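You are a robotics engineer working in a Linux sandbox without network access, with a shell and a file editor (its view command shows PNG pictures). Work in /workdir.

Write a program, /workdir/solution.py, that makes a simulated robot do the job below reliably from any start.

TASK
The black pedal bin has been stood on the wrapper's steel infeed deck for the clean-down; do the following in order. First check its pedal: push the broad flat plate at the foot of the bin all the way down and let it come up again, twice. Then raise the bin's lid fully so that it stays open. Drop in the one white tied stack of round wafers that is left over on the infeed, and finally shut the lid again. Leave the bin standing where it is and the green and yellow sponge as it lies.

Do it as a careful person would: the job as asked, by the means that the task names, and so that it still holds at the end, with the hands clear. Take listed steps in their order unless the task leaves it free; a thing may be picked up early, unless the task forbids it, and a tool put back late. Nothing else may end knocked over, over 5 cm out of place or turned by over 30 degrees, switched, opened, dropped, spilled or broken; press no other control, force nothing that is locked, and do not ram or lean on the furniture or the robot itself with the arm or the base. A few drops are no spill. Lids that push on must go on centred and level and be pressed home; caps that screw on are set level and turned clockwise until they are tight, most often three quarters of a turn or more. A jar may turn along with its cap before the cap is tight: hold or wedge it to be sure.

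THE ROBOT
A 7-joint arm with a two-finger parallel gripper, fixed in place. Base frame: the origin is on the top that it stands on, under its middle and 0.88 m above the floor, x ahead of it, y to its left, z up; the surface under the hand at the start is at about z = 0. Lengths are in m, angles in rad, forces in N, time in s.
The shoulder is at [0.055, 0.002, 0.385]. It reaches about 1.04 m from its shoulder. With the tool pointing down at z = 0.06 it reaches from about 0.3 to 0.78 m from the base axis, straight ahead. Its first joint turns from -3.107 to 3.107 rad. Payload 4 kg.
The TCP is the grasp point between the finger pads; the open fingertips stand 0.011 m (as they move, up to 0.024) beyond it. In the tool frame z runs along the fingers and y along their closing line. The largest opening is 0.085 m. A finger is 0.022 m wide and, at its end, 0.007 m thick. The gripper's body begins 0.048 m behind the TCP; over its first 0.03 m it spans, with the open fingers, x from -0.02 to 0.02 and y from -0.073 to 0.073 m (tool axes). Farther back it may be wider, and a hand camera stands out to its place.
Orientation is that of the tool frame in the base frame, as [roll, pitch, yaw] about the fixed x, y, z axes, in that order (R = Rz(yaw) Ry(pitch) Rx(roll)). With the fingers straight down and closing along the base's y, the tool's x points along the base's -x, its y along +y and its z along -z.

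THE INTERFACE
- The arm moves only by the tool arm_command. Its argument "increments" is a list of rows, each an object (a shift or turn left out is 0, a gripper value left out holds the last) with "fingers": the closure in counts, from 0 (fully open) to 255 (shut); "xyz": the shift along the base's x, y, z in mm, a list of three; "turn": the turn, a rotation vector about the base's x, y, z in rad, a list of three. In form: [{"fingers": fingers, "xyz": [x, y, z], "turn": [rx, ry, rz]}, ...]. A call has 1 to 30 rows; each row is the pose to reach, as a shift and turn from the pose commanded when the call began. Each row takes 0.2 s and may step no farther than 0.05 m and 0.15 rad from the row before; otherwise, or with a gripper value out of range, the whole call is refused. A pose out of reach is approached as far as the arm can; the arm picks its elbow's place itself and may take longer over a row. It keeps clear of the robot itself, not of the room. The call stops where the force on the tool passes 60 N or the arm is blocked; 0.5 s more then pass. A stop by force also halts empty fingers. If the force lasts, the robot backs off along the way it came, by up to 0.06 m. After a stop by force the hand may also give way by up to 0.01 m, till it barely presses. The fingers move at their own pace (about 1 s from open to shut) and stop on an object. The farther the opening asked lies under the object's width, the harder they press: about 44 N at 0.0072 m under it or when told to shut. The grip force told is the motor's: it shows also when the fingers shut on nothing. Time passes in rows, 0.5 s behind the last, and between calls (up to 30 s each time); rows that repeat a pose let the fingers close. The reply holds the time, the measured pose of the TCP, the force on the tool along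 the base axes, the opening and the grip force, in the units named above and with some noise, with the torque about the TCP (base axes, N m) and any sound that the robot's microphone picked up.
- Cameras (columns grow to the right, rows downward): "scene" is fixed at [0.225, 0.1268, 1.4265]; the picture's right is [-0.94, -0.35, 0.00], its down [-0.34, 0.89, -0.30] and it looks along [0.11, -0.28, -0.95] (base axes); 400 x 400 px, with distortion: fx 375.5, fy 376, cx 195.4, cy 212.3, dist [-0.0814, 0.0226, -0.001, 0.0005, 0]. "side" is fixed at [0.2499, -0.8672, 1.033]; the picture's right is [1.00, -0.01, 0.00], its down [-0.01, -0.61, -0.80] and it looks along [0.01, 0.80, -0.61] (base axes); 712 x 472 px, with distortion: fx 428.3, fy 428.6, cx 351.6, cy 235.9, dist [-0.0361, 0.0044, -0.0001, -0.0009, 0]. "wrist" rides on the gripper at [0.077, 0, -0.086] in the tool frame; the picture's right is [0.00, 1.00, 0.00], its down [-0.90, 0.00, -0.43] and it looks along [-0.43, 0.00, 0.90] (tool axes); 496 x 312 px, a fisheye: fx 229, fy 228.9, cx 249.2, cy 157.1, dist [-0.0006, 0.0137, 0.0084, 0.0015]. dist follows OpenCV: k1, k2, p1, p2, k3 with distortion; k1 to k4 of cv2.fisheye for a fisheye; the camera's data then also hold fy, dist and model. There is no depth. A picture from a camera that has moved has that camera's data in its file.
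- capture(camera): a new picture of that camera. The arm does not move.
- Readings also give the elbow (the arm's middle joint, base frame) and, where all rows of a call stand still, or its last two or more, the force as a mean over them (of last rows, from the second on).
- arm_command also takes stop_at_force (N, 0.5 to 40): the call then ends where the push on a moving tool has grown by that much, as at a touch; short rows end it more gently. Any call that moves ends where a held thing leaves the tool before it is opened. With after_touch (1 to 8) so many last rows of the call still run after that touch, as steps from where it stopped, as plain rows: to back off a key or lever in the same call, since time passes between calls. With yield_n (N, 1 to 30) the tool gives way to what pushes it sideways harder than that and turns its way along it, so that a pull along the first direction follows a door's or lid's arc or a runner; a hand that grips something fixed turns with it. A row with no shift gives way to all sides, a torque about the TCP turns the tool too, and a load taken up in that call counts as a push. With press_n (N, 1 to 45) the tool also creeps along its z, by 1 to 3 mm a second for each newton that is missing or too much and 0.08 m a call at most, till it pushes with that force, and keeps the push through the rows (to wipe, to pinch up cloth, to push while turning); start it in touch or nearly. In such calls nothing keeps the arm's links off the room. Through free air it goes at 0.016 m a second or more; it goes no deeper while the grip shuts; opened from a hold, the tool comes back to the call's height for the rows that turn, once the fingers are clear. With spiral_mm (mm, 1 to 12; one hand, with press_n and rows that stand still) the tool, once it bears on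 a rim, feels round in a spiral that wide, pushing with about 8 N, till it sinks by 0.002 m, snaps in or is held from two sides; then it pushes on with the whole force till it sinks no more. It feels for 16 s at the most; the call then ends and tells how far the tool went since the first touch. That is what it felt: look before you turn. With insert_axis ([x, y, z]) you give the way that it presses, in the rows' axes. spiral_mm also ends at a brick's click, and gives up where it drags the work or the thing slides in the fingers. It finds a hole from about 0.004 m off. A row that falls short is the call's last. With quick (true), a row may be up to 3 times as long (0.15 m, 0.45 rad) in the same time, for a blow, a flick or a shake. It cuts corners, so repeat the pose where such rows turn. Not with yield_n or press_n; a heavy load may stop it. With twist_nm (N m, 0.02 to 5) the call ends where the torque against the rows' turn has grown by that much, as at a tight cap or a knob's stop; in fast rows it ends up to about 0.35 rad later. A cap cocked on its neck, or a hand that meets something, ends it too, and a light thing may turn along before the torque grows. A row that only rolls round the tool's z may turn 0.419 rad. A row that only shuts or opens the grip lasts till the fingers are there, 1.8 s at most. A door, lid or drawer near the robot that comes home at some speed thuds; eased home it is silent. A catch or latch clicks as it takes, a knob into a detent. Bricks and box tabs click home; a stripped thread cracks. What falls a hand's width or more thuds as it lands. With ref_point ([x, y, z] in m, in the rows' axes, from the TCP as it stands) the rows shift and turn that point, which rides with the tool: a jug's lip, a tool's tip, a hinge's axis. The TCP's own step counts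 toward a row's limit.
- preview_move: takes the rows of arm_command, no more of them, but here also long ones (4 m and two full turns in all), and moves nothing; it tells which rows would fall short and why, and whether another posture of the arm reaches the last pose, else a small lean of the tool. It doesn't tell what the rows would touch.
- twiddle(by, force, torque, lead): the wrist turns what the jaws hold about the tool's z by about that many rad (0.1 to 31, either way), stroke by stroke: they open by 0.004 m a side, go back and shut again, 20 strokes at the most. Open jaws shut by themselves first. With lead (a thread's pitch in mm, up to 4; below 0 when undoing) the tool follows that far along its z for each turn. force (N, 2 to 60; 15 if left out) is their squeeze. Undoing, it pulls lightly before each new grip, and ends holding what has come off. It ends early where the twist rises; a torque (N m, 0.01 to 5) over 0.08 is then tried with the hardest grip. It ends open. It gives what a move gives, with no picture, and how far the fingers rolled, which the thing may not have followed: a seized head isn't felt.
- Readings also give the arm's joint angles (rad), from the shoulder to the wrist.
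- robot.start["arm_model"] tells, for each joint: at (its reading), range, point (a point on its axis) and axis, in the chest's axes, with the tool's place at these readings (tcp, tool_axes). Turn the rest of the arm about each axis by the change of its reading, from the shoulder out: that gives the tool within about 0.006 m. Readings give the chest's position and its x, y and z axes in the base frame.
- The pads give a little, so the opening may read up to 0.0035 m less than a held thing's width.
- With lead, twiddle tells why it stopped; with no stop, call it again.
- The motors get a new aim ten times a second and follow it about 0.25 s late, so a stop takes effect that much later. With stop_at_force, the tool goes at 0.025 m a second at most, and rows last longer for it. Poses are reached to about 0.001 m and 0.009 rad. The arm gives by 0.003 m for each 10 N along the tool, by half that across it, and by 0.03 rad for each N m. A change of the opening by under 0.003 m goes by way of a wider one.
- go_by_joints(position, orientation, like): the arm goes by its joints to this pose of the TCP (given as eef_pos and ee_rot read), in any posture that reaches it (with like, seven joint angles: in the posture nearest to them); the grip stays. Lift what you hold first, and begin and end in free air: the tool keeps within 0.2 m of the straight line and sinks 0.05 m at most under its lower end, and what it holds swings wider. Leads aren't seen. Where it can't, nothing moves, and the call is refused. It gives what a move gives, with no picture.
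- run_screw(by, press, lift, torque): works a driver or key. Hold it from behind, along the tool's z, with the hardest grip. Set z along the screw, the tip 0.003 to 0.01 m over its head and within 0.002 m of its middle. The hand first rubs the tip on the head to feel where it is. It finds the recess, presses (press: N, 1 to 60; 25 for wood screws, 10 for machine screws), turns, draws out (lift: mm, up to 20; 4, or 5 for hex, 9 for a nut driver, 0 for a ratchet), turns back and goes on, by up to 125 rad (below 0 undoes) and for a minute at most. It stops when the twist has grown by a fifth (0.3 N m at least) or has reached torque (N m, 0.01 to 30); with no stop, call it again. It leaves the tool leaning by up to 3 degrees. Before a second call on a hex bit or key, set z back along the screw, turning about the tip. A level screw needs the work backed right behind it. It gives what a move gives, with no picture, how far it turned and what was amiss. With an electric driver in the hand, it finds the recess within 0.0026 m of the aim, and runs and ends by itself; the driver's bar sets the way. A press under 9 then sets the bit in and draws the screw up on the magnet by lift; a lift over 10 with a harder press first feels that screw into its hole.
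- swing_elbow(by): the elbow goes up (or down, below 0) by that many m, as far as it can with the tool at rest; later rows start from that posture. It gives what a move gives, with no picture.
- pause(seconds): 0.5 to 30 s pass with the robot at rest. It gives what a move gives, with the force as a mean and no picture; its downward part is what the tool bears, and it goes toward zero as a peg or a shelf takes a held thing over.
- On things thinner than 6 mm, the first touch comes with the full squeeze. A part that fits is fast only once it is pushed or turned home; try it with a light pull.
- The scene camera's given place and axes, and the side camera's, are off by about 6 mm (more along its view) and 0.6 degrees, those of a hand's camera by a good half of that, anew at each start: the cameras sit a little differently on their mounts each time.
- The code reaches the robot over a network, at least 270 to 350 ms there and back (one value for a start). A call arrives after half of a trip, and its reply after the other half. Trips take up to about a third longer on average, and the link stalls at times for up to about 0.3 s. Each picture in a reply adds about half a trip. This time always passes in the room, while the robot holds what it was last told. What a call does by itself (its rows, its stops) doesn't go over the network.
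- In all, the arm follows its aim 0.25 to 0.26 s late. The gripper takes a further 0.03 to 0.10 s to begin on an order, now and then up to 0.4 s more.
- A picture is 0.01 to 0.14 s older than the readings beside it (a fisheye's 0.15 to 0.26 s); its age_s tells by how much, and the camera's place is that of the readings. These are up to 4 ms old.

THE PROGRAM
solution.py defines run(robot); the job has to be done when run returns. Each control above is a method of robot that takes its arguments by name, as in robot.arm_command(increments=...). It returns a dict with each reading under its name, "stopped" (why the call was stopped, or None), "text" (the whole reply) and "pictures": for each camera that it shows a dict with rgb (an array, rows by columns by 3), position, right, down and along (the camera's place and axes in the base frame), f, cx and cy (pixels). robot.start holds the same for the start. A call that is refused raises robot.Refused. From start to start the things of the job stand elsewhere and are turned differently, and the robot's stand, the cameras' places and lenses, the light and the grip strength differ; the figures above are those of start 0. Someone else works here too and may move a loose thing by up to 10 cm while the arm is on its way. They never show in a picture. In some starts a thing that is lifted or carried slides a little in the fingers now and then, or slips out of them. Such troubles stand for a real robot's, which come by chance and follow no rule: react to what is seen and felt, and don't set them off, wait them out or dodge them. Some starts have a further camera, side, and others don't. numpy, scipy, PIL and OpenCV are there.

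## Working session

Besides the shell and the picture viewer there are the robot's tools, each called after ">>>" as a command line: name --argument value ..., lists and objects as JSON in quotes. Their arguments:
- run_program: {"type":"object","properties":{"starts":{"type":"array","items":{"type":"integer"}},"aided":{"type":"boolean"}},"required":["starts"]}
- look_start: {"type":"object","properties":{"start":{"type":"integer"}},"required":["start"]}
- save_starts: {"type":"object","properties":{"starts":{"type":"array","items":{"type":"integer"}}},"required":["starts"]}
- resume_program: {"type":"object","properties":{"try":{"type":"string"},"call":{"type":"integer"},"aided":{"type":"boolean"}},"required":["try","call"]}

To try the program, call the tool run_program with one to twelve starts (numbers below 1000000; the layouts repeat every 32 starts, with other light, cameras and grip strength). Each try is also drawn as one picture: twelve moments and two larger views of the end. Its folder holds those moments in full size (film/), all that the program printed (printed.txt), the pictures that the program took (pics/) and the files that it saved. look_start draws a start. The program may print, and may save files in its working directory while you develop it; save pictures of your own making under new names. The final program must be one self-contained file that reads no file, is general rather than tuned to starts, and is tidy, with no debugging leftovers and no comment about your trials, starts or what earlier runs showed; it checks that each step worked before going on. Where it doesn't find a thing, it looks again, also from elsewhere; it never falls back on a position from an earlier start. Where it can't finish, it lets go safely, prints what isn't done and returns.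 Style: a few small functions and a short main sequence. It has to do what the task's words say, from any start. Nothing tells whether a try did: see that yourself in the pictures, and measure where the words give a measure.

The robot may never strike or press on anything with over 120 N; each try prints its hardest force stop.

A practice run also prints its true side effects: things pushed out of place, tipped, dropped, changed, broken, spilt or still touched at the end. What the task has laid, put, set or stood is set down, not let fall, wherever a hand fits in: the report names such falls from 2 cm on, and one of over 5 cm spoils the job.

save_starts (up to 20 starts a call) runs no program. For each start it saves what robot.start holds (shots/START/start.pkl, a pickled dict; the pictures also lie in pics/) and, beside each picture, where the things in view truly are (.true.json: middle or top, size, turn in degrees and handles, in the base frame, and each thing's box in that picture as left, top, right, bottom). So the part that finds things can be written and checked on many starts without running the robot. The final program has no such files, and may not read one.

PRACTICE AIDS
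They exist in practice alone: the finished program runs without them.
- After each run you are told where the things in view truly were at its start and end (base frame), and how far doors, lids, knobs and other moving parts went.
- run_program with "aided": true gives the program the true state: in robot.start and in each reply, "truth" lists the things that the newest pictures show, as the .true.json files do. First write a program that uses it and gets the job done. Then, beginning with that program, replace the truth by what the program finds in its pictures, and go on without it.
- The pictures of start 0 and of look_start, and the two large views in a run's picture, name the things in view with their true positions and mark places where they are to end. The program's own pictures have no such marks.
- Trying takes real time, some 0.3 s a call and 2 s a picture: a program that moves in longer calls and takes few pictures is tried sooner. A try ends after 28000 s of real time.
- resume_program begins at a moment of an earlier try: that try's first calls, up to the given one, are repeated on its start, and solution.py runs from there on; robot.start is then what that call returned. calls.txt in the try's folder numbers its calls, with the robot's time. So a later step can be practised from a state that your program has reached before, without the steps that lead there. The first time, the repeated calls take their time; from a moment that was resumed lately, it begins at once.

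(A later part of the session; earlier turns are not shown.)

>>> run_program --starts '[0,3,18]' --aided true

```text
start 0: the program ran to its end; ended at 173 s after 83 calls; force stops 0; side effects: none; picture: runs/007_start0/film.png
truly, at the start (base frame, m): pedal middle [0.194, -0.302, 0.039], turned to -0.0 degrees (shut 0.0, open 6.0); pedal bin lid middle [0.327, -0.235, 0.363], turned to -0.0 degrees (shut 0.0, open 94.0); long tied wafer stack middle [0.689, 0.188, 0.037], turned -5.0 degrees; pedal bin middle [0.328, -0.235, 0.173], turned -63.0 degrees
truly, at the end (base frame, m): pedal middle [0.194, -0.302, 0.039], turned to -0.0 degrees (shut 0.0, open 6.0); pedal bin lid middle [0.327, -0.235, 0.363], turned to -0.0 degrees (shut 0.0, open 94.0); long tied wafer stack middle [0.689, 0.188, 0.037], turned -5.0 degrees; pedal bin middle [0.328, -0.235, 0.173], turned -63.0 degrees
truly, parts that move: pedal turns from 0 (shut) to 6 (open) degrees: -0 at the start, -0 to 6.4 on the way, -0 at the end; pedal bin lid turns from 0 (shut) to 94 (open) degrees: -0 at the start, -0 to 94 on the way, -0 at the end; sliding guide rail slides from 0 (shut) to 30 (open) mm: 0 at the start, 0 to 0 on the way, 0 at the end
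pedal bin lid': 94.0, 'long tied wafer stack': [0.689, 0.188, 0.037], 'pedal bin': [0.328, -0.235, 0.173]}
== shut
  choose (0.26, 0.035, [-2.32, 0.67, -0.45, 1.84, -0.68, 1.57, 0.9], [-2.33, -0.86, -0.71, 1.16, -0.81, 1.78, -0.0])
[-10. -40.] [18.  0.]
arm_co t 139.9 p [0.2446, -0.1757, 0.5661] F [1.2, 0.6, 0.5] gap 0.046 0.0 q [-1.96, -0.61, 0.0, 2.07, -0.87, 1.58, -0.17]    
go_by_ t 142.3 p [0.3188, -0.1936, 0.6333] F [0.7, -0.1, 0.9] gap 0.046 0.1 q [-2.1, -0.78, -0.37, 1.75, -0.82, 1.45, -0.15] dq 0.08   
go_by_ t 144.6 p [0.3845, -0.141, 0.7739] F [0.2, 0.1, 0.6] gap 0.046 0.1 q [-2.01, -0.69, -0.44, 1.26, -0.78, 1.56, -0.14] dq 0.07   
go_by_ t 146.8 p [0.4589, -0.114, 0.6642] F [0.6, -0.2, -0.8] gap 0.046 0.0 q [-2.21, -0.76, -0.88, 1.16, -0.61, 1.66, -0.13] dq 0.20   
arm_co t 147.9 p [0.4407, -0.1251, 0.6676] F [-0.6, -1.0, 0.5] gap 0.046 0.1 q [-2.17, -0.72, -0.84, 1.21, -0.61, 1.65, -0.13]    
arm_co t 150.8 p [0.4542, -0.154, 0.6277] F [0.5, -0.3, -0.6] gap 0.046 0.0 q [-2.22, -0.74, -0.91, 1.33, -0.63, 1.52, -0.09]    
arm_co t 157.4 p [0.2002, -0.2961, 0.4044] F [-0.4, 0.1, -1.7] gap 0.046 0.2 q [-2.09, 0.47, -0.22, 1.97, -0.83, 1.54, 0.97]    
arm_co t 161.3 p [0.1962, -0.2983, 0.3648] F [0.1, 2.0, -0.6] gap 0.046 0.1 q [-2.09, 0.66, -0.22, 1.96, -0.81, 1.54, 1.07]    
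arm_co t 163.4 p [0.1499, -0.3134, 0.3781] F [-1.3, -0.7, 0.2] gap 0.046 0.1 q [-2.15, 0.67, -0.18, 1.84, -0.75, 1.66, 1.03]    
arm_co t 165.0 p [0.1503, -0.3133, 0.378] F [0.7, 0.3, 0.1] gap 0.0848 0.1 q [-2.15, 0.67, -0.18, 1.84, -0.75, 1.66, 1.03]    
== bin4
  choose (0.51, 0.036, [-1.93, -0.06, -0.0, 1.91, -0.72, 1.53, 1.4], [-1.93, -0.06, -0.0, 1.91, -0.72, 1.53, 1.4])
go_by_ t 167.2 p [0.1274, -0.3421, 0.4232] F [0.4, -0.4, 0.2] gap 0.0848 0.0 q [-2.11, 0.4, -0.08, 1.79, -0.76, 1.61, 1.12] dq 0.03   
go_by_ t 168.8 p [0.1554, -0.3061, 0.4498] F [-0.4, -0.2, -0.3] gap 0.0848 0.0 q [-2.08, 0.18, -0.12, 1.88, -0.72, 1.56, 1.23] dq 0.03   
go_by_ t 170.5 p [0.172, -0.2817, 0.4922] F [-0.2, -0.2, -0.7] gap 0.0848 0.0 q [-2.06, -0.06, -0.12, 1.91, -0.72, 1.54, 1.41] dq 0.13   
pause t 171.8 p [0.1714, -0.2821, 0.4921] F [0.8, 0.4, 0.3] gap 0.0848 0.0 q [-2.06, -0.06, -0.12, 1.9, -0.72, 1.54, 1.41]    
  truth wrist {'pedal': -0.0, 'pedal bin lid': -0.0, 'long tied wafer stack': [0.689, 0.188, 0.037], 'pedal bin': [0.328, -0.235, 0.173]}
  truth scene {'pedal': -0.0, 'pedal bin lid': -0.0, 'long tied wafer stack': [0.689, 0.188, 0.037], 'pedal bin': [0.328, -0.235, 0.173]}

start 3: the program ran to its end; ended at 196 s after 89 calls; force stops 0; side effects: none; picture: runs/007_start3/film.png
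truly, at the start (base frame, m): pedal middle [0.165, 0.463, 0.039], turned to -0.0 degrees (shut 0.0, open 6.0); pedal bin lid middle [0.313, 0.484, 0.363], turned to -0.0 degrees (shut 0.0, open 94.0); long tied wafer stack middle [0.788, 0.175, 0.037], turned 86.0 degrees; pedal bin middle [0.314, 0.484, 0.173], turned -82.0 degrees
truly, at the end (base frame, m): pedal middle [0.166, 0.461, 0.039], turned to -0.0 degrees (shut 0.0, open 6.0); pedal bin lid middle [0.314, 0.483, 0.363], turned to -0.0 degrees (shut 0.0, open 94.0); long tied wafer stack middle [0.321, 0.48, 0.062], turned 146.0 degrees; pedal bin middle [0.315, 0.483, 0.173], turned -82.0 degrees
truly, parts that move: pedal turns from 0 (shut) to 6 (open) degrees: -0 at the start, -0 to 6.4 on the way, -0 at the end; pedal bin lid turns from 0 (shut) to 94 (open) degrees: -0 at the start, -0 to 94 on the way, -0 at the end; sliding guide rail slides from 0 (shut) to 30 (open) mm: 0 at the start, 0 to 0 on the way, 0 at the end; chain pusher slides from -104 (shut) to 4 (open) mm: -0 at the start, -0 to -0 on the way, -0 at the end
 truth wrist {'pedal': -0.0, 'pedal bin lid': 94.0, 'long tied wafer stack': [0.321, 0.48, 0.062], 'pedal bin': [0.315, 0.483, 0.173]}
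== shut
  choose (0.1, 0.026, [1.16, -0.05, -0.45, 2.43, -1.27, -0.41, 2.49], [0.3, 0.53, -0.11, 0.88, -0.97, 1.49, 1.25])
[55. 60.] [35.  0.]
arm_co t 156.9 p [0.2778, 0.387, 0.565] F [0.4, -0.7, -1.1] gap 0.0577 0.1 q [1.01, -0.26, -0.01, 1.94, -0.1, 0.57, 1.67]    
go_by_ t 159.7 p [0.4612, 0.2258, 0.7052] F [0.1, 1.2, 0.2] gap 0.0577 0.0 q [0.47, -0.19, 0.18, 1.47, -0.44, 1.02, 1.48] dq 0.01   
go_by_ t 161.8 p [0.4478, 0.3184, 0.7603] F [-0.3, -0.3, -0.4] gap 0.0577 0.1 q [0.48, 0.03, 0.26, 1.16, -0.82, 1.34, 1.34] dq 0.04   
go_by_ t 164.1 p [0.4998, 0.4405, 0.6472] F [-0.2, -0.5, 0.3] gap 0.0577 0.1 q [0.3, 0.53, -0.1, 0.88, -0.97, 1.49, 1.25] dq 0.01   
arm_co t 165.1 p [0.4791, 0.4398, 0.6483] F [-0.2, -0.6, -1.0] gap 0.0577 0.0 q [0.3, 0.46, -0.11, 0.98, -0.97, 1.45, 1.33]    
arm_co t 167.9 p [0.4721, 0.4811, 0.6246] F [-0.3, 0.2, 0.5] gap 0.0577 0.1 q [0.38, 0.49, -0.12, 1.02, -0.95, 1.35, 1.34]    
arm_co t 175.2 p [0.1809, 0.4526, 0.4014] F [-1.2, 0.9, -1.1] gap 0.0577 0.6 q [-0.55, -0.06, -1.87, 2.33, -0.56, -0.15, 1.87]    
arm_co t 180.4 p [0.176, 0.457, 0.3623] F [-0.7, -0.1, -0.3] gap 0.0572 0.0 q [-1.12, -0.18, -2.54, 2.42, -0.56, -0.42, 1.86]    
arm_co t 182.4 p [0.1583, 0.4186, 0.3885] F [0.1, 0.4, 0.2] gap 0.0572 0.0 q [-0.9, -0.0, -2.47, 2.46, -1.05, -0.46, 2.32]    
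arm_co t 183.8 p [0.1585, 0.4189, 0.3885] F [-1.0, 0.8, -0.1] gap 0.0853 0.0 q [-0.9, -0.0, -2.47, 2.46, -1.05, -0.46, 2.32]    
== bin4
  choose (0.37, 0.062, [0.98, 0.41, -0.45, 1.04, 0.13, 1.67, 1.76], [0.98, 0.41, -0.45, 1.04, 0.13, 1.67, 1.76])
go_by_ t 187.8 p [0.0535, 0.5225, 0.5497] F [-0.1, 0.5, -0.4] gap 0.0853 0.0 q [-0.12, 0.28, -1.61, 1.87, -0.61, 0.45, 2.01] dq 0.04   
go_by_ t 190.5 p [0.0543, 0.4905, 0.5219] F [0.6, -0.6, -0.1] gap 0.0853 0.1 q [0.39, 0.29, -1.12, 1.53, -0.26, 1.05, 1.96] dq 0.02   
go_by_ t 193.3 p [0.2013, 0.4604, 0.511] F [0.1, -0.4, -0.3] gap 0.0853 0.0 q [0.96, 0.42, -0.49, 1.04, 0.14, 1.66, 1.75] dq 0.04   
pause t 194.6 p [0.2009, 0.4603, 0.5111] F [-0.6, 0.1, -0.5] gap 0.0853 0.0 q [0.96, 0.42, -0.49, 1.04, 0.14, 1.66, 1.75]    
  truth wrist {'pedal': -0.0, 'pedal bin lid': -0.0, 'long tied wafer stack': [0.321, 0.48, 0.062], 'pedal bin': [0.315, 0.483, 0.173]}
  truth scene {'pedal': -0.0, 'pedal bin lid': -0.0, 'long tied wafer stack': [0.321, 0.48, 0.062], 'pedal bin': [0.315, 0.483, 0.173]}

start 18: the program ran to its end; ended at 229 s after 90 calls; force stops 0; side effects: none; picture: runs/007_start18/film.png
truly, at the start (base frame, m): pedal middle [0.253, 0.276, 0.039], turned to -0.0 degrees (shut 0.0, open 6.0); pedal bin lid middle [0.389, 0.338, 0.363], turned to -0.0 degrees (shut 0.0, open 94.0); long tied wafer stack middle [0.899, 0.132, 0.037], turned 34.0 degrees; pedal bin middle [0.39, 0.339, 0.173], turned -65.0 degrees
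truly, at the end (base frame, m): pedal middle [0.255, 0.274, 0.039], turned to -0.0 degrees (shut 0.0, open 6.0); pedal bin lid middle [0.39, 0.337, 0.363], turned to -0.0 degrees (shut 0.0, open 94.0); long tied wafer stack middle [0.331, 0.325, 0.061], turned 24.0 degrees; pedal bin middle [0.391, 0.338, 0.173], turned -65.0 degrees
truly, parts that move: pedal turns from 0 (shut) to 6 (open) degrees: -0 at the start, -0 to 6.4 on the way, -0 at the end; pedal bin lid turns from 0 (shut) to 94 (open) degrees: -0 at the start, -0 to 94 on the way, -0 at the end; chain pusher slides from -104 (shut) to 4 (open) mm: -0 at the start, -0 to -0 on the way, -0 at the end; sliding guide rail slides from 0 (shut) to 30 (open) mm: 0 at the start, 0 to 0 on the way, 0 at the end
  
  truth wrist {'pedal': -0.0, 'pedal bin lid': 94.0, 'long tied wafer stack': [0.331, 0.325, 0.061], 'pedal bin': [0.391, 0.338, 0.173]}
== shut
  choose (0.1, 0.034, [-0.38, 0.79, -0.0, 2.36, 2.13, -1.57, 1.57], [0.07, 0.94, -0.07, 0.47, 1.75, -1.94, -1.74])
[75. 80.] [0. 0.]
arm_co t 188.6 p [0.3793, 0.2543, 0.5808] F [-0.3, 1.1, 0.4] gap 0.0341 0.0 q [0.34, -0.1, 0.0, 1.57, 2.68, -1.28, 0.13]    
go_by_ t 191.4 p [0.4486, 0.2863, 0.6424] F [-0.1, 0.4, 0.2] gap 0.0341 0.1 q [0.21, 0.16, -0.01, 1.18, 2.46, -1.52, -0.34] dq 0.02   
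go_by_ t 194.4 p [0.5712, 0.246, 0.6699] F [0.8, -0.5, 0.0] gap 0.0341 0.0 q [0.0, 0.49, 0.08, 0.83, 2.08, -1.73, -1.04] dq 0.03   
go_by_ t 197.5 p [0.5744, 0.331, 0.6279] F [-0.3, -0.2, 0.2] gap 0.0341 0.0 q [0.07, 0.94, -0.09, 0.47, 1.77, -1.94, -1.74] dq 0.02   
arm_co t 198.5 p [0.5587, 0.3233, 0.6302] F [0.3, 0.4, -0.4] gap 0.0341 0.1 q [0.05, 0.86, -0.08, 0.64, 1.79, -1.92, -1.59]    
arm_co t 201.4 p [0.5352, 0.3653, 0.6195] F [-0.2, 0.6, 0.4] gap 0.0341 0.1 q [0.12, 0.79, -0.07, 0.8, 1.81, -1.84, -1.5]    
arm_co t 208.0 p [0.2751, 0.2451, 0.3991] F [1.0, 0.1, -0.4] gap 0.0344 0.7 q [-0.25, 0.65, -0.05, 2.42, 1.97, -1.55, 1.38]    
arm_co t 211.9 p [0.2712, 0.2437, 0.3566] F [0.1, 0.7, -0.3] gap 0.0341 0.0 q [-0.27, 0.84, -0.06, 2.43, 1.98, -1.49, 1.7]    
arm_co t 213.9 p [0.2796, 0.1934, 0.3583] F [0.1, 0.4, -0.4] gap 0.0341 0.1 q [-0.39, 0.83, -0.0, 2.36, 2.14, -1.55, 1.64]    
arm_co t 215.6 p [0.2794, 0.1937, 0.3586] F [-1.2, 0.4, -0.3] gap 0.085 0.1 q [-0.39, 0.83, -0.01, 2.36, 2.14, -1.55, 1.64]    
== bin4
  choose (0.28, 0.062, [0.53, -0.11, -0.0, 1.72, 2.78, -1.35, -0.97], [0.53, -0.11, -0.0, 1.72, 2.78, -1.35, -0.97])
go_by_ t 220.2 p [0.1892, 0.1723, 0.466] F [0.1, -0.6, -0.2] gap 0.085 0.0 q [-0.16, 0.32, 0.15, 2.24, 2.41, -1.86, 0.6] dq 0.05   
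go_by_ t 222.6 p [0.1621, 0.1964, 0.4375] F [-0.2, -0.6, -0.5] gap 0.085 0.1 q [0.08, 0.19, 0.07, 2.16, 2.46, -1.72, 0.12] dq 0.05   
go_by_ t 226.8 p [0.2858, 0.2579, 0.5061] F [-0.4, -0.2, -0.5] gap 0.085 0.1 q [0.5, -0.11, -0.02, 1.72, 2.77, -1.35, -0.96] dq 0.03   
pause t 228.1 p [0.2858, 0.2578, 0.5059] F [-0.2, 0.6, -0.2] gap 0.085 0.0 q [0.5, -0.11, -0.02, 1.72, 2.77, -1.35, -0.96]    
  truth wrist {'pedal': -0.0, 'pedal bin lid': -0.0, 'long tied wafer stack': [0.331, 0.325, 0.061], 'pedal bin': [0.391, 0.338, 0.173]}
  truth scene {'pedal': -0.0, 'pedal bin lid': -0.0, 'long tied wafer stack': [0.331, 0.325, 0.061], 'pedal bin': [0.391, 0.338, 0.173]}
```

```bash
cd /workdir && ls . dev runs && cat dev/core.py
```

```text
.:
crop.py
dev
k1.py
mont.py
p1.py
p2.py
p3.py
pics
runs
shots
solution.py
start0
tab.py
v1.py
v2.py
v3.py
vw.py

dev:
base.py
camlib.py
core.py
dbg.py
e1.py
e2.py
e3.py
e4.py
e5.py
kin.py
paths.py

runs:
003_start4
004_start4
005_start13
006_start13
007_start0
007_start18
007_start3
import itertools

import cv2
import numpy as np
from scipy.spatial.transform import Rotation

UP = np.array([0.0, 0.0, 1.0])
OPEN, SHUT = 0, 255
BIN_RADIUS, RIM_Z, DOME_Z, HINGE_Z = 0.125, 0.349, 0.382, 0.349
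LID_OPEN = np.radians(94)

# Spheres round the hand in the tool frame (x, y, z, radius), and the post that the robot's stand carries.
HAND = np.array([
    [0, 0.05, -0.065, 0.028], [0, -0.05, -0.065, 0.028], [0, 0, -0.105, 0.045],
    [0.08, 0, -0.1, 0.022], [-0.045, 0, -0.103, 0.025],
    [0.055, 0.03, -0.155, 0.025], [0.055, -0.03, -0.155, 0.025],
    [0, 0, -0.16, 0.042], [0, 0, -0.21, 0.042], [0, 0, -0.26, 0.05], [0, 0, -0.31, 0.06]])
FINGERS = np.array([[0, 0.045, 0, 0.018], [0, -0.045, 0, 0.018], [0, 0, 0.008, 0.018]])
LOAD = np.array([[0, 0, 0.003, 0.06]])
NO_TIPS = np.zeros((0, 4))
MAST, MAST_HEAD = np.array([-0.072, 0.168, 0.85]), np.array([-0.015, 0.165, 0.845])


class Failed(Exception):
    """A step could not be done."""


def unit(v):
    return np.asarray(v, float) / np.linalg.norm(v, axis=-1, keepdims=True)


def heading(angle):
    return np.array([np.cos(angle), np.sin(angle), 0.0])


def turned(axis, angle):
    return Rotation.from_rotvec(np.asarray(axis) * angle).as_matrix()


def from_post(points, foot, top):
    """How far the points are from an upright line that ends at this height."""
    return np.hypot(np.linalg.norm(points[..., :2] - foot[:2], axis=-1), np.maximum(points[..., 2] - top, 0))


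def tool_axes(z, x):
    """The orientation with the fingers along z and the camera's side as near to x as can be."""
    z = unit(z)
    y = unit(np.cross(z, x))
    return np.column_stack([np.cross(y, z), y, z])


def subdivide(start, poses, step, turn):
    """The way from start through the poses in steps of at most this shift and turn."""
    rows = []
    for (p0, r0), (p1, r1) in zip([start] + list(poses), poses):
        spin = Rotation.from_matrix(r1 @ r0.T).as_rotvec()
        count = max(1, int(np.ceil(max(np.linalg.norm(p1 - p0) / step, np.linalg.norm(spin) / turn))))
        rows += [(p0 + (p1 - p0) * k / count, turned(spin, k / count) @ r0) for k in range(1, count + 1)]
    return rows


class Bin:
    """Where the bin stands, which way its pedal points, and how far its lid is raised."""

    def __init__(self, x, y, yaw, lid=0.0):
        self.centre, self.yaw, self.lid = np.array([x, y, 0.0]), yaw, lid
        self.front = heading(yaw)
        self.side = np.cross(UP, self.front)
        self.axes = np.column_stack([self.front, self.side, UP])
        self.hinge = self.at(-BIN_RADIUS, 0, HINGE_Z)

    def at(self, front, side, z):
        return self.centre + self.axes @ [front, side, z]

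    def with_lid(self, angle):
        return Bin(*self.centre[:2], self.yaw, angle)

    def lid_axes(self, angle):
        """From the hinge to the tab, along the hinge, and out of the lid's top."""
        cos, sin = np.cos(angle), np.sin(angle)
        return self.axes @ [[cos, 0, -sin], [0, 1, 0], [sin, 0, cos]]

    def distance(self, points):
        """How far the points are from the bin's wall, lid and tab."""
        radius = np.linalg.norm((points - self.centre)[..., :2], axis=-1)
        wall = np.hypot(radius - 0.12, np.maximum(points[..., 2] - RIM_Z, 0)) - 0.005
        r, s, n = np.moveaxis((points - self.hinge) @ self.lid_axes(self.lid), -1, 0)
        disc = np.hypot(np.maximum(np.hypot(r - BIN_RADIUS, s) - 0.11, 0), n - 0.016) - 0.02
        tab = np.sqrt((r - 0.262) ** 2 + np.maximum(np.abs(s) - 0.03, 0) ** 2 + n ** 2) - 0.015
        return np.minimum(wall, np.minimum(disc, tab))


class Chain:
    """The arm's kinematics and bulk, for many postures at once."""

    def __init__(self, start):
        model = start["arm_model"]
        chest, origin = np.array(start["chest axes"]).T, np.array(start["chest position"])
        self.at = np.array(model["at"])
        self.low, self.high = np.array(model["range"]).T
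        self.points = np.array(model["point"]) @ chest.T + origin
        self.axes = unit(np.array(model["axis"]) @ chest.T)
        self.tcp = chest @ model["tcp"] + origin
        self.tool = Rotation.from_matrix(chest @ np.array(model["tool_axes"]).T).as_matrix()

    def forward(self, q):
        rot, shift = np.tile(np.eye(3), (len(q), 1, 1)), np.zeros((len(q), 3))
        points, axes = [], []
        for i in range(7):
            points.append(rot @ self.points[i] + shift)
            axes.append(rot @ self.axes[i])
            rot = rot @ turned(self.axes[i], q[:, i, None] - self.at[i])
            shift = points[i] - rot @ self.points[i]
        return rot @ self.tcp + shift, rot @ self.tool, np.stack(points, 1), np.stack(axes, 1)

    def solve(self, q, p, rot, rounds, free=np.ones(7)):
        """The least change of the free joints that reaches the poses, and by how much it misses."""
        for _ in range(rounds):
            tcp, tool, points, axes = self.forward(q)
            miss = np.hstack([p - tcp, 0.3 * Rotation.from_matrix(rot @ tool.transpose(0, 2, 1)).as_rotvec()])
            jac = np.concatenate([np.cross(axes, tcp[:, None] - points), 0.3 * axes], 2) * free[:, None]
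            step = (jac @ np.linalg.solve(jac.transpose(0, 2, 1) @ jac + 2e-4 * np.eye(6), miss[..., None]))[..., 0]
            q = q + step / np.maximum(1, np.abs(step).max(1, keepdims=True) / 0.4)
        return q, np.linalg.norm(miss, axis=1)

    def postures(self, p, rot):
        """Elbow-up postures for each pose, with the index of the pose that each is for."""
        swivels = [-0.9, -0.45, 0.0, 0.45, 0.9]
        index = np.repeat(np.arange(len(p)), len(swivels))
        wrist = (p - 0.31 * rot[:, :, 2] - self.points[0])[index]
        q = np.tile([0, 0.4, 0, 1.3, 0, 1.0, 0], (len(index), 1))
        q[:, 0], q[:, 2] = np.arctan2(wrist[:, 1], wrist[:, 0]), np.tile(swivels, len(p))
        q, _ = self.solve(q, p[index], rot[index], 30, np.array([1, 1, 0, 1, 1, 1, 1]))
        flipped = q * [1, 1, 1, 1, 1, -1, 1] + np.pi * np.array([0, 0, 0, 0, 1, 0, 1])
        return (np.vstack([q, flipped]) + np.pi) % (2 * np.pi) - np.pi, np.tile(index, 2)

    def slack(self, q):
        """How far the joints are from their ends, and the elbow from being straight."""
        return np.minimum(np.minimum(q - self.low, self.high - q).min(1), q[:, 3] - 0.25)

    def clearance(self, q, bin_, tips):
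        """The least gap between the arm, with these spheres at its tips, and the bin, the deck and its own stand."""
        tcp, tool, points, _ = self.forward(q)
        hand = np.vstack([tips, HAND])
        shoulder, elbow, wrist = (points[:, i, None] for i in (1, 3, 5))
        centres = np.concatenate([shoulder + np.linspace(0.4, 0.8, 3)[:, None] * (elbow - shoulder),
                                  elbow + np.linspace(0, 0.85, 6)[:, None] * (wrist - elbow),
                                  tcp[:, None] + hand[:, :3] @ tool.transpose(0, 2, 1)], 1)
        column = from_post(centres, self.points[0], 0.42) - 0.07
        column[:, :3] = np.inf
        mast = np.minimum(from_post(centres, MAST, MAST[2]) - 0.03, np.linalg.norm(centres - MAST_HEAD, axis=-1) - 0.07)
        # Behind the robot, as seen from the bin, there may be machinery: the arm stays high there.
        rear = np.maximum((centres - self.points[0]) @ unit(bin_.centre) + 0.2, centres[..., 2] - 0.55)
        gaps = np.min([bin_.distance(centres), column, mast, rear, centres[..., 2] - 0.02], axis=0)
        return (gaps - np.r_[np.full(9, 0.058), hand[:, 3]]).min(1)


class Arm:
    """The robot with its latest readings, and the ways to move it."""

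    def __init__(self, robot):
        self.robot, self.state, self.chain = robot, robot.start, Chain(robot.start)
        self.heard = ""

    @property
    def pose(self):
        return np.array(self.state["eef_pos"]), Rotation.from_euler("xyz", self.state["ee_rot"]).as_matrix()

    @property
    def joints(self):
        return np.array(self.state["joint angles"])

    def call(self, control, **arguments):
        self.state = getattr(self.robot, control)(**arguments)
        self.heard += str(self.state.get("heard") or "")
        return self.state["stopped"]

    def picture(self, camera):
        return self.robot.capture(camera=camera)["pictures"][camera]

    def grip(self, closure):
        self.call("arm_command", increments=[{"fingers": int(closure)}])

    def follow(self, poses, step=0.03, turn=0.1, **options):
        """Moves the tool along straight lines through the poses; gives the reason if it was stopped."""
        rows = subdivide(self.pose, poses, step, turn)
        for first in range(0, len(rows), 30):
            p0, r0 = self.pose
            increments = [{"xyz": (1000 * (p - p0)).tolist(), "turn": Rotation.from_matrix(r @ r0.T).as_rotvec().tolist()}
                          for p, r in rows[first:first + 30]]
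            stopped = self.call("arm_command", increments=increments, **options)
            if stopped:
                return stopped
        return None

    def choose(self, paths, bins, costs=0.0, tips=NO_TIPS, start=None, end=0):
        """Of paths with equally many poses, the one that the arm follows best, and its posture at that end of it.

        bins is the bin, or a list of how it stands at each pose; start is a posture that the arm has to begin in.
        """
        p, rot = (np.array([[pose[part] for pose in path] for path in paths]) for part in (0, 1))
        if start is None:
            q, index = self.chain.postures(p[:, 0], rot[:, 0])
        else:
            q, index = np.tile(start, (len(paths), 1)), np.arange(len(paths))
        way, slack, gap = np.zeros((0, len(q), 7)), np.inf, np.inf
        for k in range(p.shape[1]):
            q, miss = self.chain.solve(q, p[index, k], rot[index, k], 5)
            slack = np.minimum(slack, self.chain.slack(q))
            gap = np.minimum(gap, self.chain.clearance(q, bins[k] if isinstance(bins, list) else bins, tips))
            good = (miss < 0.002) & (slack > 0.03) & (gap > 0.003)
            if not good.any():
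                raise Failed("the arm has no clear way to that place")
            way = np.concatenate([way, q[None]])[:, good]
            q, index, slack, gap = q[good], index[good], slack[good], gap[good]
        sag = np.maximum(np.abs(way[..., 1]) - 1.35, -way[..., 1] - 0.5).max(0).clip(0)
        score = (4 * np.minimum(slack, 0.25) + 30 * np.minimum(gap, 0.035) - 0.15 * np.abs(np.diff(way, axis=0)).max(2).sum(0)
                 - sag - 0.2 * np.abs(way[0, :, 2]) - 0.05 * np.abs(way[end] - self.joints).max(1)
                 - np.broadcast_to(costs, len(paths))[index])
        best = int(np.argmax(score))
        self.info = (float(round(slack[best], 2)), float(round(gap[best], 3)), way[0, best].round(2).tolist(), way[-1, best].round(2).tolist())
        return index[best], way[end, best]

    def route(self, goal, bin_, tips):
        """A short way by the joints to a posture that keeps clear, as its four corners."""
        corners = np.linspace(self.joints, goal, 4)
        share = np.linspace(0, 3, 46)
        blend = np.stack([np.interp(share, range(4), row) for row in np.eye(4)], 1)
        ends = self.chain.clearance(corners[[0, 3]], bin_, tips)
        wanted = np.minimum(0.06, np.minimum(ends[0] + 0.04 * share, ends[1] + 0.04 * share[::-1]))
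        random = np.random.default_rng(0)
        for spread in (0.0, 0.6, 0.5, 0.4, 0.3, 0.2, 0.1):
            tries = np.tile(corners, (150 if spread else 1, 1, 1))
            noise = random.normal(size=(len(tries), 2, 7)) + random.normal(size=(len(tries), 1, 7))
            tries[1:, 1:3] += (noise * random.uniform(0, spread, (len(tries), 1, 1)))[1:]
            tries[:, 1:3] = np.clip(tries[:, 1:3], self.chain.low + 0.03, self.chain.high - 0.03)
            lack = (wanted - self.chain.clearance((blend @ tries).reshape(-1, 7), bin_, tips).reshape(len(tries), -1)).clip(0)
            best = np.argmin(np.linalg.norm(np.diff(tries, axis=1), axis=2).sum(1) + 40 * lack.max(1) + 3 * lack.sum(1))
            corners = tries[best]
            if not spread and lack.max() < 0.005:
                return corners[[0, 3]]
        if self.chain.clearance(blend @ corners, bin_, tips).min() < min(0.012, ends.min() - 0.004):
            raise Failed("the arm has no clear way to that posture")
        return corners

    def travel(self, goal, bin_, tips=FINGERS):
        """Goes by the joints to a posture, in legs on which the tool's way is nearly straight."""
        corners = self.route(goal, bin_, tips)
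        legs = list(zip(corners, corners[1:]))
        while legs:
            first, last = legs.pop(0)
            tcp, tool, _, _ = self.chain.forward(np.linspace(first, last, 15))
            bulge = np.linalg.norm(tcp - np.linspace(tcp[0], tcp[-1], 15), axis=1).max()
            if bulge > 0.12 or min(tcp[0, 2], tcp[-1, 2]) - tcp[:, 2].min() > 0.03:
                legs[:0] = [(first, (first + last) / 2), ((first + last) / 2, last)]
            elif self.call("go_by_joints", position=tcp[-1].tolist(), like=last.tolist(),
                           orientation=Rotation.from_matrix(tool[-1]).as_euler("xyz").tolist()):
                raise Failed("the arm was stopped on its way: " + self.state["stopped"])

    def view(self, bin_, target, positions):
        """A picture of the target from the one of these places, and the roll, that suits the arm best."""
        poses = [camera_pose(position, target, heading(angle)) for position in positions
                 for angle in np.radians(np.arange(0, 360, 30))]
        costs = 0.3 * np.repeat(np.arange(len(positions)), 12)
        self.travel(self.choose([[pose] for pose in poses], bin_, costs, FINGERS)[1], bin_)
        self.call("pause", seconds=0.5)
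        return self.picture("wrist")


def camera_pose(position, target, up):
    """The tool's pose that puts the wrist camera here, looking at the target, with this way up in the picture."""
    rot = tool_axes(target - position, up) @ turned([0, 1, 0], np.arcsin(0.43))
    return position - rot @ [0.077, 0, -0.086], rot
```

```bash
cd /workdir && cat dev/paths.py dev/dbg.py dev/e5.py dev/camlib.py vw.py p1.py
```

```text
STACK_RADIUS, STACK_HALF = 0.037, 0.044


def tip_length(gap):
    """How far the fingertips stand beyond the TCP at this opening."""
    return 0.024 - 0.013 * (gap / 0.085) ** 2


class Fork:
    """A way of holding half-open fingers astride the lid's tab all through its swing.

    slants are the hand's turn from the front toward the hinge's axis and leans its lean toward the lid's top, each
    at the shut and at the open lid; sign tells which way round the hand is.
    """

    def __init__(self, slants, leans, sign):
        self.slants, self.leans, self.sign = np.radians(slants) * sign, np.radians(leans), sign
        self.gap = 0.034 + 0.038 * np.abs(self.leans).max()
        self.cost = 0.7 * np.abs(self.leans).sum() + 0.1 * np.ptp(self.slants)

    def pose(self, bin_, angle, back=0.0):
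        """The pose at which the lower finger bears the lid at this angle, drawn back by so many metres."""
        slant, lean = (np.interp(angle, [0, LID_OPEN], ends) for ends in (self.slants, self.leans))
        out, side, normal = bin_.lid_axes(angle).T
        aside = np.sin(slant)
        flat = np.cos(slant) * out + aside * side
        z = -np.cos(lean) * flat - np.sin(lean) * normal
        across = np.cos(lean) * normal - np.sin(lean) * flat
        dip = (0.013 + 0.008 * abs(aside)) * np.tan(max(lean, 0))
        lower_tip = (bin_.hinge + (0.257 + 0.011 * abs(aside)) * out + 0.015 * aside ** 3 * side
                     + (0.0015 - dip) * normal + self.gap * np.sin(min(lean, 0)) * flat)
        return (lower_tip + self.gap / 2 * across - (tip_length(self.gap) + back) * z,
                tool_axes(z, self.sign * np.cross(flat, normal)))


def plan_fork(arm, bin_, end):
    """The fork that the arm can best keep up over the lid's whole swing, and its posture at that end of it."""
    forks = [Fork((low, high), (above, -below), sign) for sign, low, high, above, below in itertools.product(
        (1, -1), (-35, -15, 10, 35, 55, 75, 90), (40, 60, 80), (0, 18, 35), (0, 18, 32)) if above < 30 or low > 50]
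    angles, backs = np.r_[0, np.linspace(0, LID_OPEN, 9), LID_OPEN], np.r_[0.05, np.zeros(9), 0.05]
    paths = [[fork.pose(bin_, angle, back) for angle, back in zip(angles, backs)] for fork in forks]
    index, posture = arm.choose(paths, [bin_.with_lid(a) for a in angles], [fork.cost for fork in forks], end=end)
    return forks[index], posture


def pedal_path(bin_, tilt, lean):
    """Shut fingers before the pedal, just over it, and at the end of its travel."""
    z = unit(-UP - np.tan(tilt) * bin_.front - np.tan(lean) * bin_.side)
    return [(bin_.at(front, 0, height) - tip_length(0) * z, tool_axes(z, bin_.front))
            for front, height in ((0.185, 0.14), (0.159, 0.062), (0.159, 0.015))]


def grasp_path(centre, axis, roll, pitch, sign):
    """Open fingers over the lying stack, round it, and lifted. The hand is rolled round its axis and pitched along it."""
    z = np.cos(pitch) * turned(axis, roll) @ unit(-UP + axis[2] * axis) + np.sin(pitch) * axis
    rot = tool_axes(z, sign * axis)
    back = max(0.0, STACK_RADIUS / np.cos(pitch) + 0.012 * np.tan(abs(pitch)) - 0.043)
    grip = centre - back * z
    return [(grip - 0.09 * z, rot), (grip, rot), (grip - 0.06 * z + 0.04 * UP, rot)]


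def drop_path(bin_, roll, tilt):
    """The held stack over the bin's mouth, and inside it."""
    away = unit(bin_.centre)
    rot = tool_axes(np.tan(tilt) * away - UP, turned(UP, roll) @ away)
    return [(bin_.at(0.008, 0, height) - 0.012 * rot[:, 0] * [1, 1, 0], rot) for height in (0.44, 0.38, 0.31)]

TRUTH = {}; REC=[]; TAG=['']
def _note(rep):
    for t in rep.get('truth') or []: TRUTH[t['name']] = t
_call, _pic, _choose = Arm.call, Arm.picture, Arm.choose
def call(self, control, **a):
    s = _call(self, control, **a); r = self.state
    print(control[:6], 't', r['t'], 'p', r['eef_pos'], 'F', r['ft_force'], 'gap', r['finger_gap'], r['grasp_force'], 'q', np.round(r['joint angles'], 2).tolist(), ('dq %.2f' % np.abs(np.array(a['like']) - r['joint angles']).max()) if 'like' in a else '', (s or '')[:70], r.get('heard') or '', r.get('fell short') or '')
    return s
def pic(self, camera):
    rep = self.robot.capture(camera=camera); _note(rep)
    if TRUTH: print('  truth', camera, {n: (t.get('now') if 'now' in t else t['centre']) for n, t in TRUTH.items() if 'pedal' in n or 'stack' in n})
    import copy; REC.append(dict(tag=TAG[0],cam=camera,pic=rep['pictures'][camera],truth=copy.deepcopy(TRUTH),gap=self.state['finger_gap'],pose=self.pose))
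    return rep['pictures'][camera]
def choose(self, *a, **k):
    r = _choose(self, *a, **k); print('  choose', self.info)
    return r
Arm.call, Arm.picture, Arm.choose = call, pic, choose
def true_bin():
    u = np.array(TRUTH['pedal']['centre']) - TRUTH['pedal']['pivot']
    return Bin(*TRUTH['pedal bin']['centre'][:2], np.arctan2(u[1], u[0]))
def closure(gap): return 255*(1-gap/0.085)
def tag(t): TAG[0]=t; print('==',t)
def front_view(arm,b):
    return arm.view(b,b.at(0.08,0,0.35),[b.at(0.19,0,0.6),b.at(0.18,0,0.55)])
def lid_view(arm,b):
    s=-np.sign(b.side@b.centre)
    return arm.view(b,b.at(-0.09,0,0.44),[b.at(0.15,s*0.1,0.62),b.at(0.15,s*0.16,0.58),b.at(0.15,0,0.58)])
def main(robot):
    _note(robot.start); arm = Arm(robot); b = true_bin(); bo=b.with_lid(LID_OPEN)
    tag('bin1'); near=-unit(b.centre)
    arm.view(b,b.at(0,0,0.35),[b.centre+d*near+0.66*UP for d in (0.03,0.09,0.15)]); b=true_bin()
    tag('bin2'); front_view(arm,b); b=true_bin()
    tag('pedal')
    S=np.radians(list(itertools.product([22,30,38],[-40,-25,-12,0,12,25,40])))
    P=[pedal_path(b,*s) for s in S]
    arm.grip(SHUT)
    k,q=arm.choose(P,b,[0.4*abs(s[1])+0.3*s[0] for s in S]); path=P[k]; arm.travel(q,b); arm.call('pause',seconds=0.5); arm.picture('wrist'); arm.picture('scene')
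    arm.follow(path[1:2])
    for k in range(2):
        arm.follow([(path[2][0]-0.012*UP,path[2][1])],step=0.003,stop_at_force=20)
        if k: arm.picture('scene')
        p,r=arm.pose
        arm.follow([(p+0.02*UP,r)],step=0.003)
        arm.follow(path[1:2],step=0.001)
    arm.follow(path[:1])
    arm.grip(OPEN)
    tag('bin3'); front_view(arm,b); b=true_bin(); bo=b.with_lid(LID_OPEN)
    tag('raise')
    fork,q=plan_fork(arm,b,0); print(np.degrees(fork.slants),np.degrees(fork.leans))
    arm.grip(closure(fork.gap)); arm.travel(q,b)
    D=np.radians
    arm.follow([fork.pose(b,D(-2),0.05)]); arm.follow([fork.pose(b,D(-2))],step=0.01,stop_at_force=4)
    arm.follow([fork.pose(b,a) for a in D(np.r_[0:4,4:89:3.5])])
    arm.follow([fork.pose(b,a) for a in D(np.r_[89:95.1:0.5])],stop_at_force=3); arm.picture('scene')
    arm.follow([fork.pose(b,D(91)),fork.pose(b,D(91),0.05)],step=0.01)
    arm.grip(OPEN)
    tag('lid1'); lid_view(arm,bo); arm.picture('scene')
    for attempt in range(3):
      try:
        tag('stack1'); arm.picture('scene')
        if 'side' in robot.start['pictures']: arm.picture('side')
        st=TRUTH['long tied wafer stack']; c=np.array(st['centre']); near=-unit(c*[1,1,0])
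        tag('stack2'); arm.view(bo,c,[c+d*near+0.3*UP for d in (0.03,0.1,0.17)])
        for again in range(3):
            st=TRUTH['long tied wafer stack']; print(st)
            S=np.array(list(itertools.product(np.radians([-28,-18,-9,0,9,18,28]),np.radians([-40,-30,-20,-10,0,10,20,30,40]),(1,-1))))
            P=[grasp_path(np.array(st['centre']),heading(np.radians(st['yaw'])),*s) for s in S]
            k,q=arm.choose(P,bo,[1.5*(s[0]**2+s[1]**2) for s in S]); path=P[k]; arm.travel(q,bo); print(np.degrees(S[k]))
            tag('stack3'); arm.call('pause',seconds=0.5); arm.picture('wrist')
            if np.linalg.norm(np.array(TRUTH['long tied wafer stack']['centre'])-st['centre'])<0.004: break
        arm.follow(path[1:2],step=0.01,stop_at_force=8)
        arm.grip(SHUT)
        if arm.follow(path[2:],step=0.015): raise Failed('lift')
        S=np.radians(list(itertools.product(range(0,360,30),[0,10,20])))
        P=[drop_path(b,*s) for s in S]
        k,q=arm.choose(P,bo,[s[1] for s in S],LOAD); path=P[k]; arm.travel(q,bo,LOAD)
        if arm.follow(path[1:],step=0.015): raise Failed('lower')
        arm.grip(OPEN)
        arm.follow(path[::-1],step=0.02); tag('inside'); arm.call('pause',seconds=0.5); arm.picture('wrist')
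        break
      except Failed as e:
        print('FAILED',e); tag('lost'); arm.call('pause',seconds=3); arm.picture('wrist'); arm.grip(OPEN)
    tag('lid2'); lid_view(arm,bo); b=true_bin(); bo=b.with_lid(LID_OPEN)
    tag('shut')
    fork,q=plan_fork(arm,b,-1); print(np.degrees(fork.slants),np.degrees(fork.leans))
    arm.grip(closure(fork.gap)); arm.travel(q,bo)
    arm.follow([fork.pose(b,D(90),0.05)]); arm.follow([fork.pose(b,D(90))],step=0.01,stop_at_force=4)
    arm.follow([fork.pose(b,a) for a in D(np.r_[88:66:-2,66:5:-3.5])])
    arm.follow([fork.pose(b,a) for a in D(np.r_[5:-2.1:-0.5])])
    arm.follow([fork.pose(b,D(-2),0.05)],step=0.01)
    arm.grip(OPEN)
    tag('bin4'); front_view(arm,b); arm.picture('scene')
def run(robot):
    import pickle
    try: main(robot)
    except (Failed,robot.Refused) as e: print('FAILED',repr(e))
    finally: pickle.dump(REC,open('rec.pkl','wb'))
import numpy as np, cv2, json
def loadpic(path):
    d=json.load(open(path.replace('.png','.json')))
    d={k:(np.array(v) if isinstance(v,list) else v) for k,v in d.items()}
    d['rgb']=cv2.imread(path)[...,::-1].copy(); return d
def project(pic,P):
    D=np.asarray(P,float)-pic['position']
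    x,y,z=D@pic['right'],D@pic['down'],D@pic['along']
    k=pic['dist']
    if pic['model']=='fisheye':
        r=np.hypot(x,y)+1e-12; t=np.arctan2(r,z); t2=t*t
        s=t*(1+t2*(k[0]+t2*(k[1]+t2*(k[2]+t2*k[3]))))/r; a,b=x*s,y*s
    else:
        x,y=x/z,y/z; r2=x*x+y*y; s=1+r2*(k[0]+r2*(k[1]+r2*k[4]))
        a=x*s+2*k[2]*x*y+k[3]*(r2+2*x*x); b=y*s+k[2]*(r2+2*y*y)+2*k[3]*x*y
    return np.stack([pic['cx']+pic['f']*a,pic['cy']+pic['fy']*b],-1)
import sys,glob,cv2,numpy as np
# usage: vw.py scale cols files...
sc=float(sys.argv[1]); cols=int(sys.argv[2]); ims=[]
for f in sys.argv[3:]:
    im=cv2.imread(f); im=(255*(im/255.)**0.65).astype(np.uint8)
    im=cv2.resize(im,None,fx=sc,fy=sc,interpolation=cv2.INTER_CUBIC if sc>1 else cv2.INTER_AREA)
    cv2.putText(im,f.split('/')[1]+' '+f.split('/')[-1][:9],(5,15),0,0.5,(0,255,255),1); ims.append(im)
h=max(a.shape[0] for a in ims); w=max(a.shape[1] for a in ims)
out=np.zeros((h*((len(ims)+cols-1)//cols),w*cols,3),np.uint8)
for j,a in enumerate(ims): out[j//cols*h:j//cols*h+a.shape[0],j%cols*w:j%cols*w+a.shape[1]]=a
cv2.imwrite('pics/c.png',out)
import pickle,json,glob,time
exec(open('dev/core.py').read()); exec(open('dev/paths.py').read())
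class R: pass
def layout(i):
    r=R(); r.start=pickle.load(open(f'shots/{i}/start.pkl','rb'))
    th={}
    for f in glob.glob(f'shots/{i}/pics/*.true.json'):
        for t in json.load(open(f))['things']: th[t['name']]=t
    t=th['pedal bin']; return r,Bin(*t['centre'][:2],np.radians(t['yaw']-90)),th['long tied wafer stack']
if __name__=='__main__':
  for i in range(32):
    r,b,st=layout(i); arm=Arm(r); t0=time.time()
    S=lid_styles(); ang=np.linspace(0,LID_OPEN,9)
    try:
        k,q=arm.choose([lid_path(b,s,ang) for s in S],b.distance,costs=[abs(s[2])+0.3*abs(s[0]-s[1]) for s in S],lids=np.r_[0,ang,LID_OPEN])
        print(i,'lid',np.degrees(S[k]).round(),*arm.info,round(time.time()-t0,1))
    except Failed: print(i,'lid FAIL')
    S=list(itertools.product(np.radians([25,35]),np.radians([-40,-20,0,20,40]),np.radians([-60,-30,0,30,60])))
    try:
        k,q=arm.choose([pedal_path(b,*s) for s in S],b.distance,costs=[0.3*(abs(s[2])+abs(s[1])+s[0]) for s in S])
        print(i,'   pedal',np.degrees(S[k]).round(),*arm.info)
    except Failed: print(i,'pedal FAIL')
```

```bash
cd /workdir && grep -n -B6 -A2 FAILED runs/007_start0/printed.txt | cut -c1-260 | head -70; echo; grep -n -B6 -A2 FAILED runs/007_start18/printed.txt | cut -c1-260| head -40
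```

```text
60-  truth scene {'pedal': -0.0, 'pedal bin lid': 94.0, 'long tied wafer stack': [0.689, 0.188, 0.037], 'pedal bin': [0.328, -0.235, 0.173]}
61-== stack1
62-  truth scene {'pedal': -0.0, 'pedal bin lid': 94.0, 'long tied wafer stack': [0.689, 0.188, 0.037], 'pedal bin': [0.328, -0.235, 0.173]}
63-  truth side {'pedal': -0.0, 'pedal bin lid': 94.0, 'long tied wafer stack': [0.689, 0.188, 0.037], 'pedal bin': [0.328, -0.235, 0.173]}
64-== stack2
65-  choose (0.92, 0.048, [0.06, 0.7, -0.0, 1.61, -0.73, 0.6, 1.57], [0.06, 0.7, -0.0, 1.61, -0.73, 0.6, 1.57])
66:FAILED the arm has no clear way to that posture
67-== lost
68-pause t 115.1 p [0.2442, -0.1759, 0.5666] F [0.3, -0.3, -0.8] gap 0.0848 0.1 q [-1.95, -0.61, 0.0, 2.07, -0.87, 1.57, -0.18]    
--
70-arm_co t 116.6 p [0.2442, -0.1759, 0.5666] F [0.2, 0.6, -0.1] gap 0.0848 0.0 q [-1.95, -0.61, 0.0, 2.07, -0.87, 1.57, -0.18]    
71-== stack1
72-  truth scene {'pedal': -0.0, 'pedal bin lid': 94.0, 'long tied wafer stack': [0.689, 0.188, 0.037], 'pedal bin': [0.328, -0.235, 0.173]}
73-  truth side {'pedal': -0.0, 'pedal bin lid': 94.0, 'long tied wafer stack': [0.689, 0.188, 0.037], 'pedal bin': [0.328, -0.235, 0.173]}
74-== stack2
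75-  choose (0.92, 0.048, [0.06, 0.7, -0.0, 1.61, -0.73, 0.6, 1.57], [0.06, 0.7, -0.0, 1.61, -0.73, 0.6, 1.57])
76:FAILED the arm has no clear way to that posture
77-== lost
78-pause t 121.9 p [0.2442, -0.1759, 0.5666] F [0.3, 0.1, 0.1] gap 0.0848 0.0 q [-1.95, -0.61, 0.0, 2.07, -0.87, 1.57, -0.18]    
--
80-arm_co t 123.5 p [0.2442, -0.1759, 0.5666] F [-0.5, -1.0, -0.6] gap 0.0848 0.1 q [-1.95, -0.61, 0.0, 2.07, -0.87, 1.57, -0.18]    
81-== stack1
82-  truth scene {'pedal': -0.0, 'pedal bin lid': 94.0, 'long tied wafer stack': [0.689, 0.188, 0.037], 'pedal bin': [0.328, -0.235, 0.173]}
83-  truth side {'pedal': -0.0, 'pedal bin lid': 94.0, 'long tied wafer stack': [0.689, 0.188, 0.037], 'pedal bin': [0.328, -0.235, 0.173]}
84-== stack2
85-  choose (0.92, 0.048, [0.06, 0.7, -0.0, 1.61, -0.73, 0.6, 1.57], [0.06, 0.7, -0.0, 1.61, -0.73, 0.6, 1.57])
86:FAILED the arm has no clear way to that posture
87-== lost
88-pause t 128.9 p [0.2442, -0.1759, 0.5666] F [-0.7, -0.1, 1.1] gap 0.0848 0.1 q [-1.95, -0.61, 0.0, 2.07, -0.87, 1.57, -0.18]    
```

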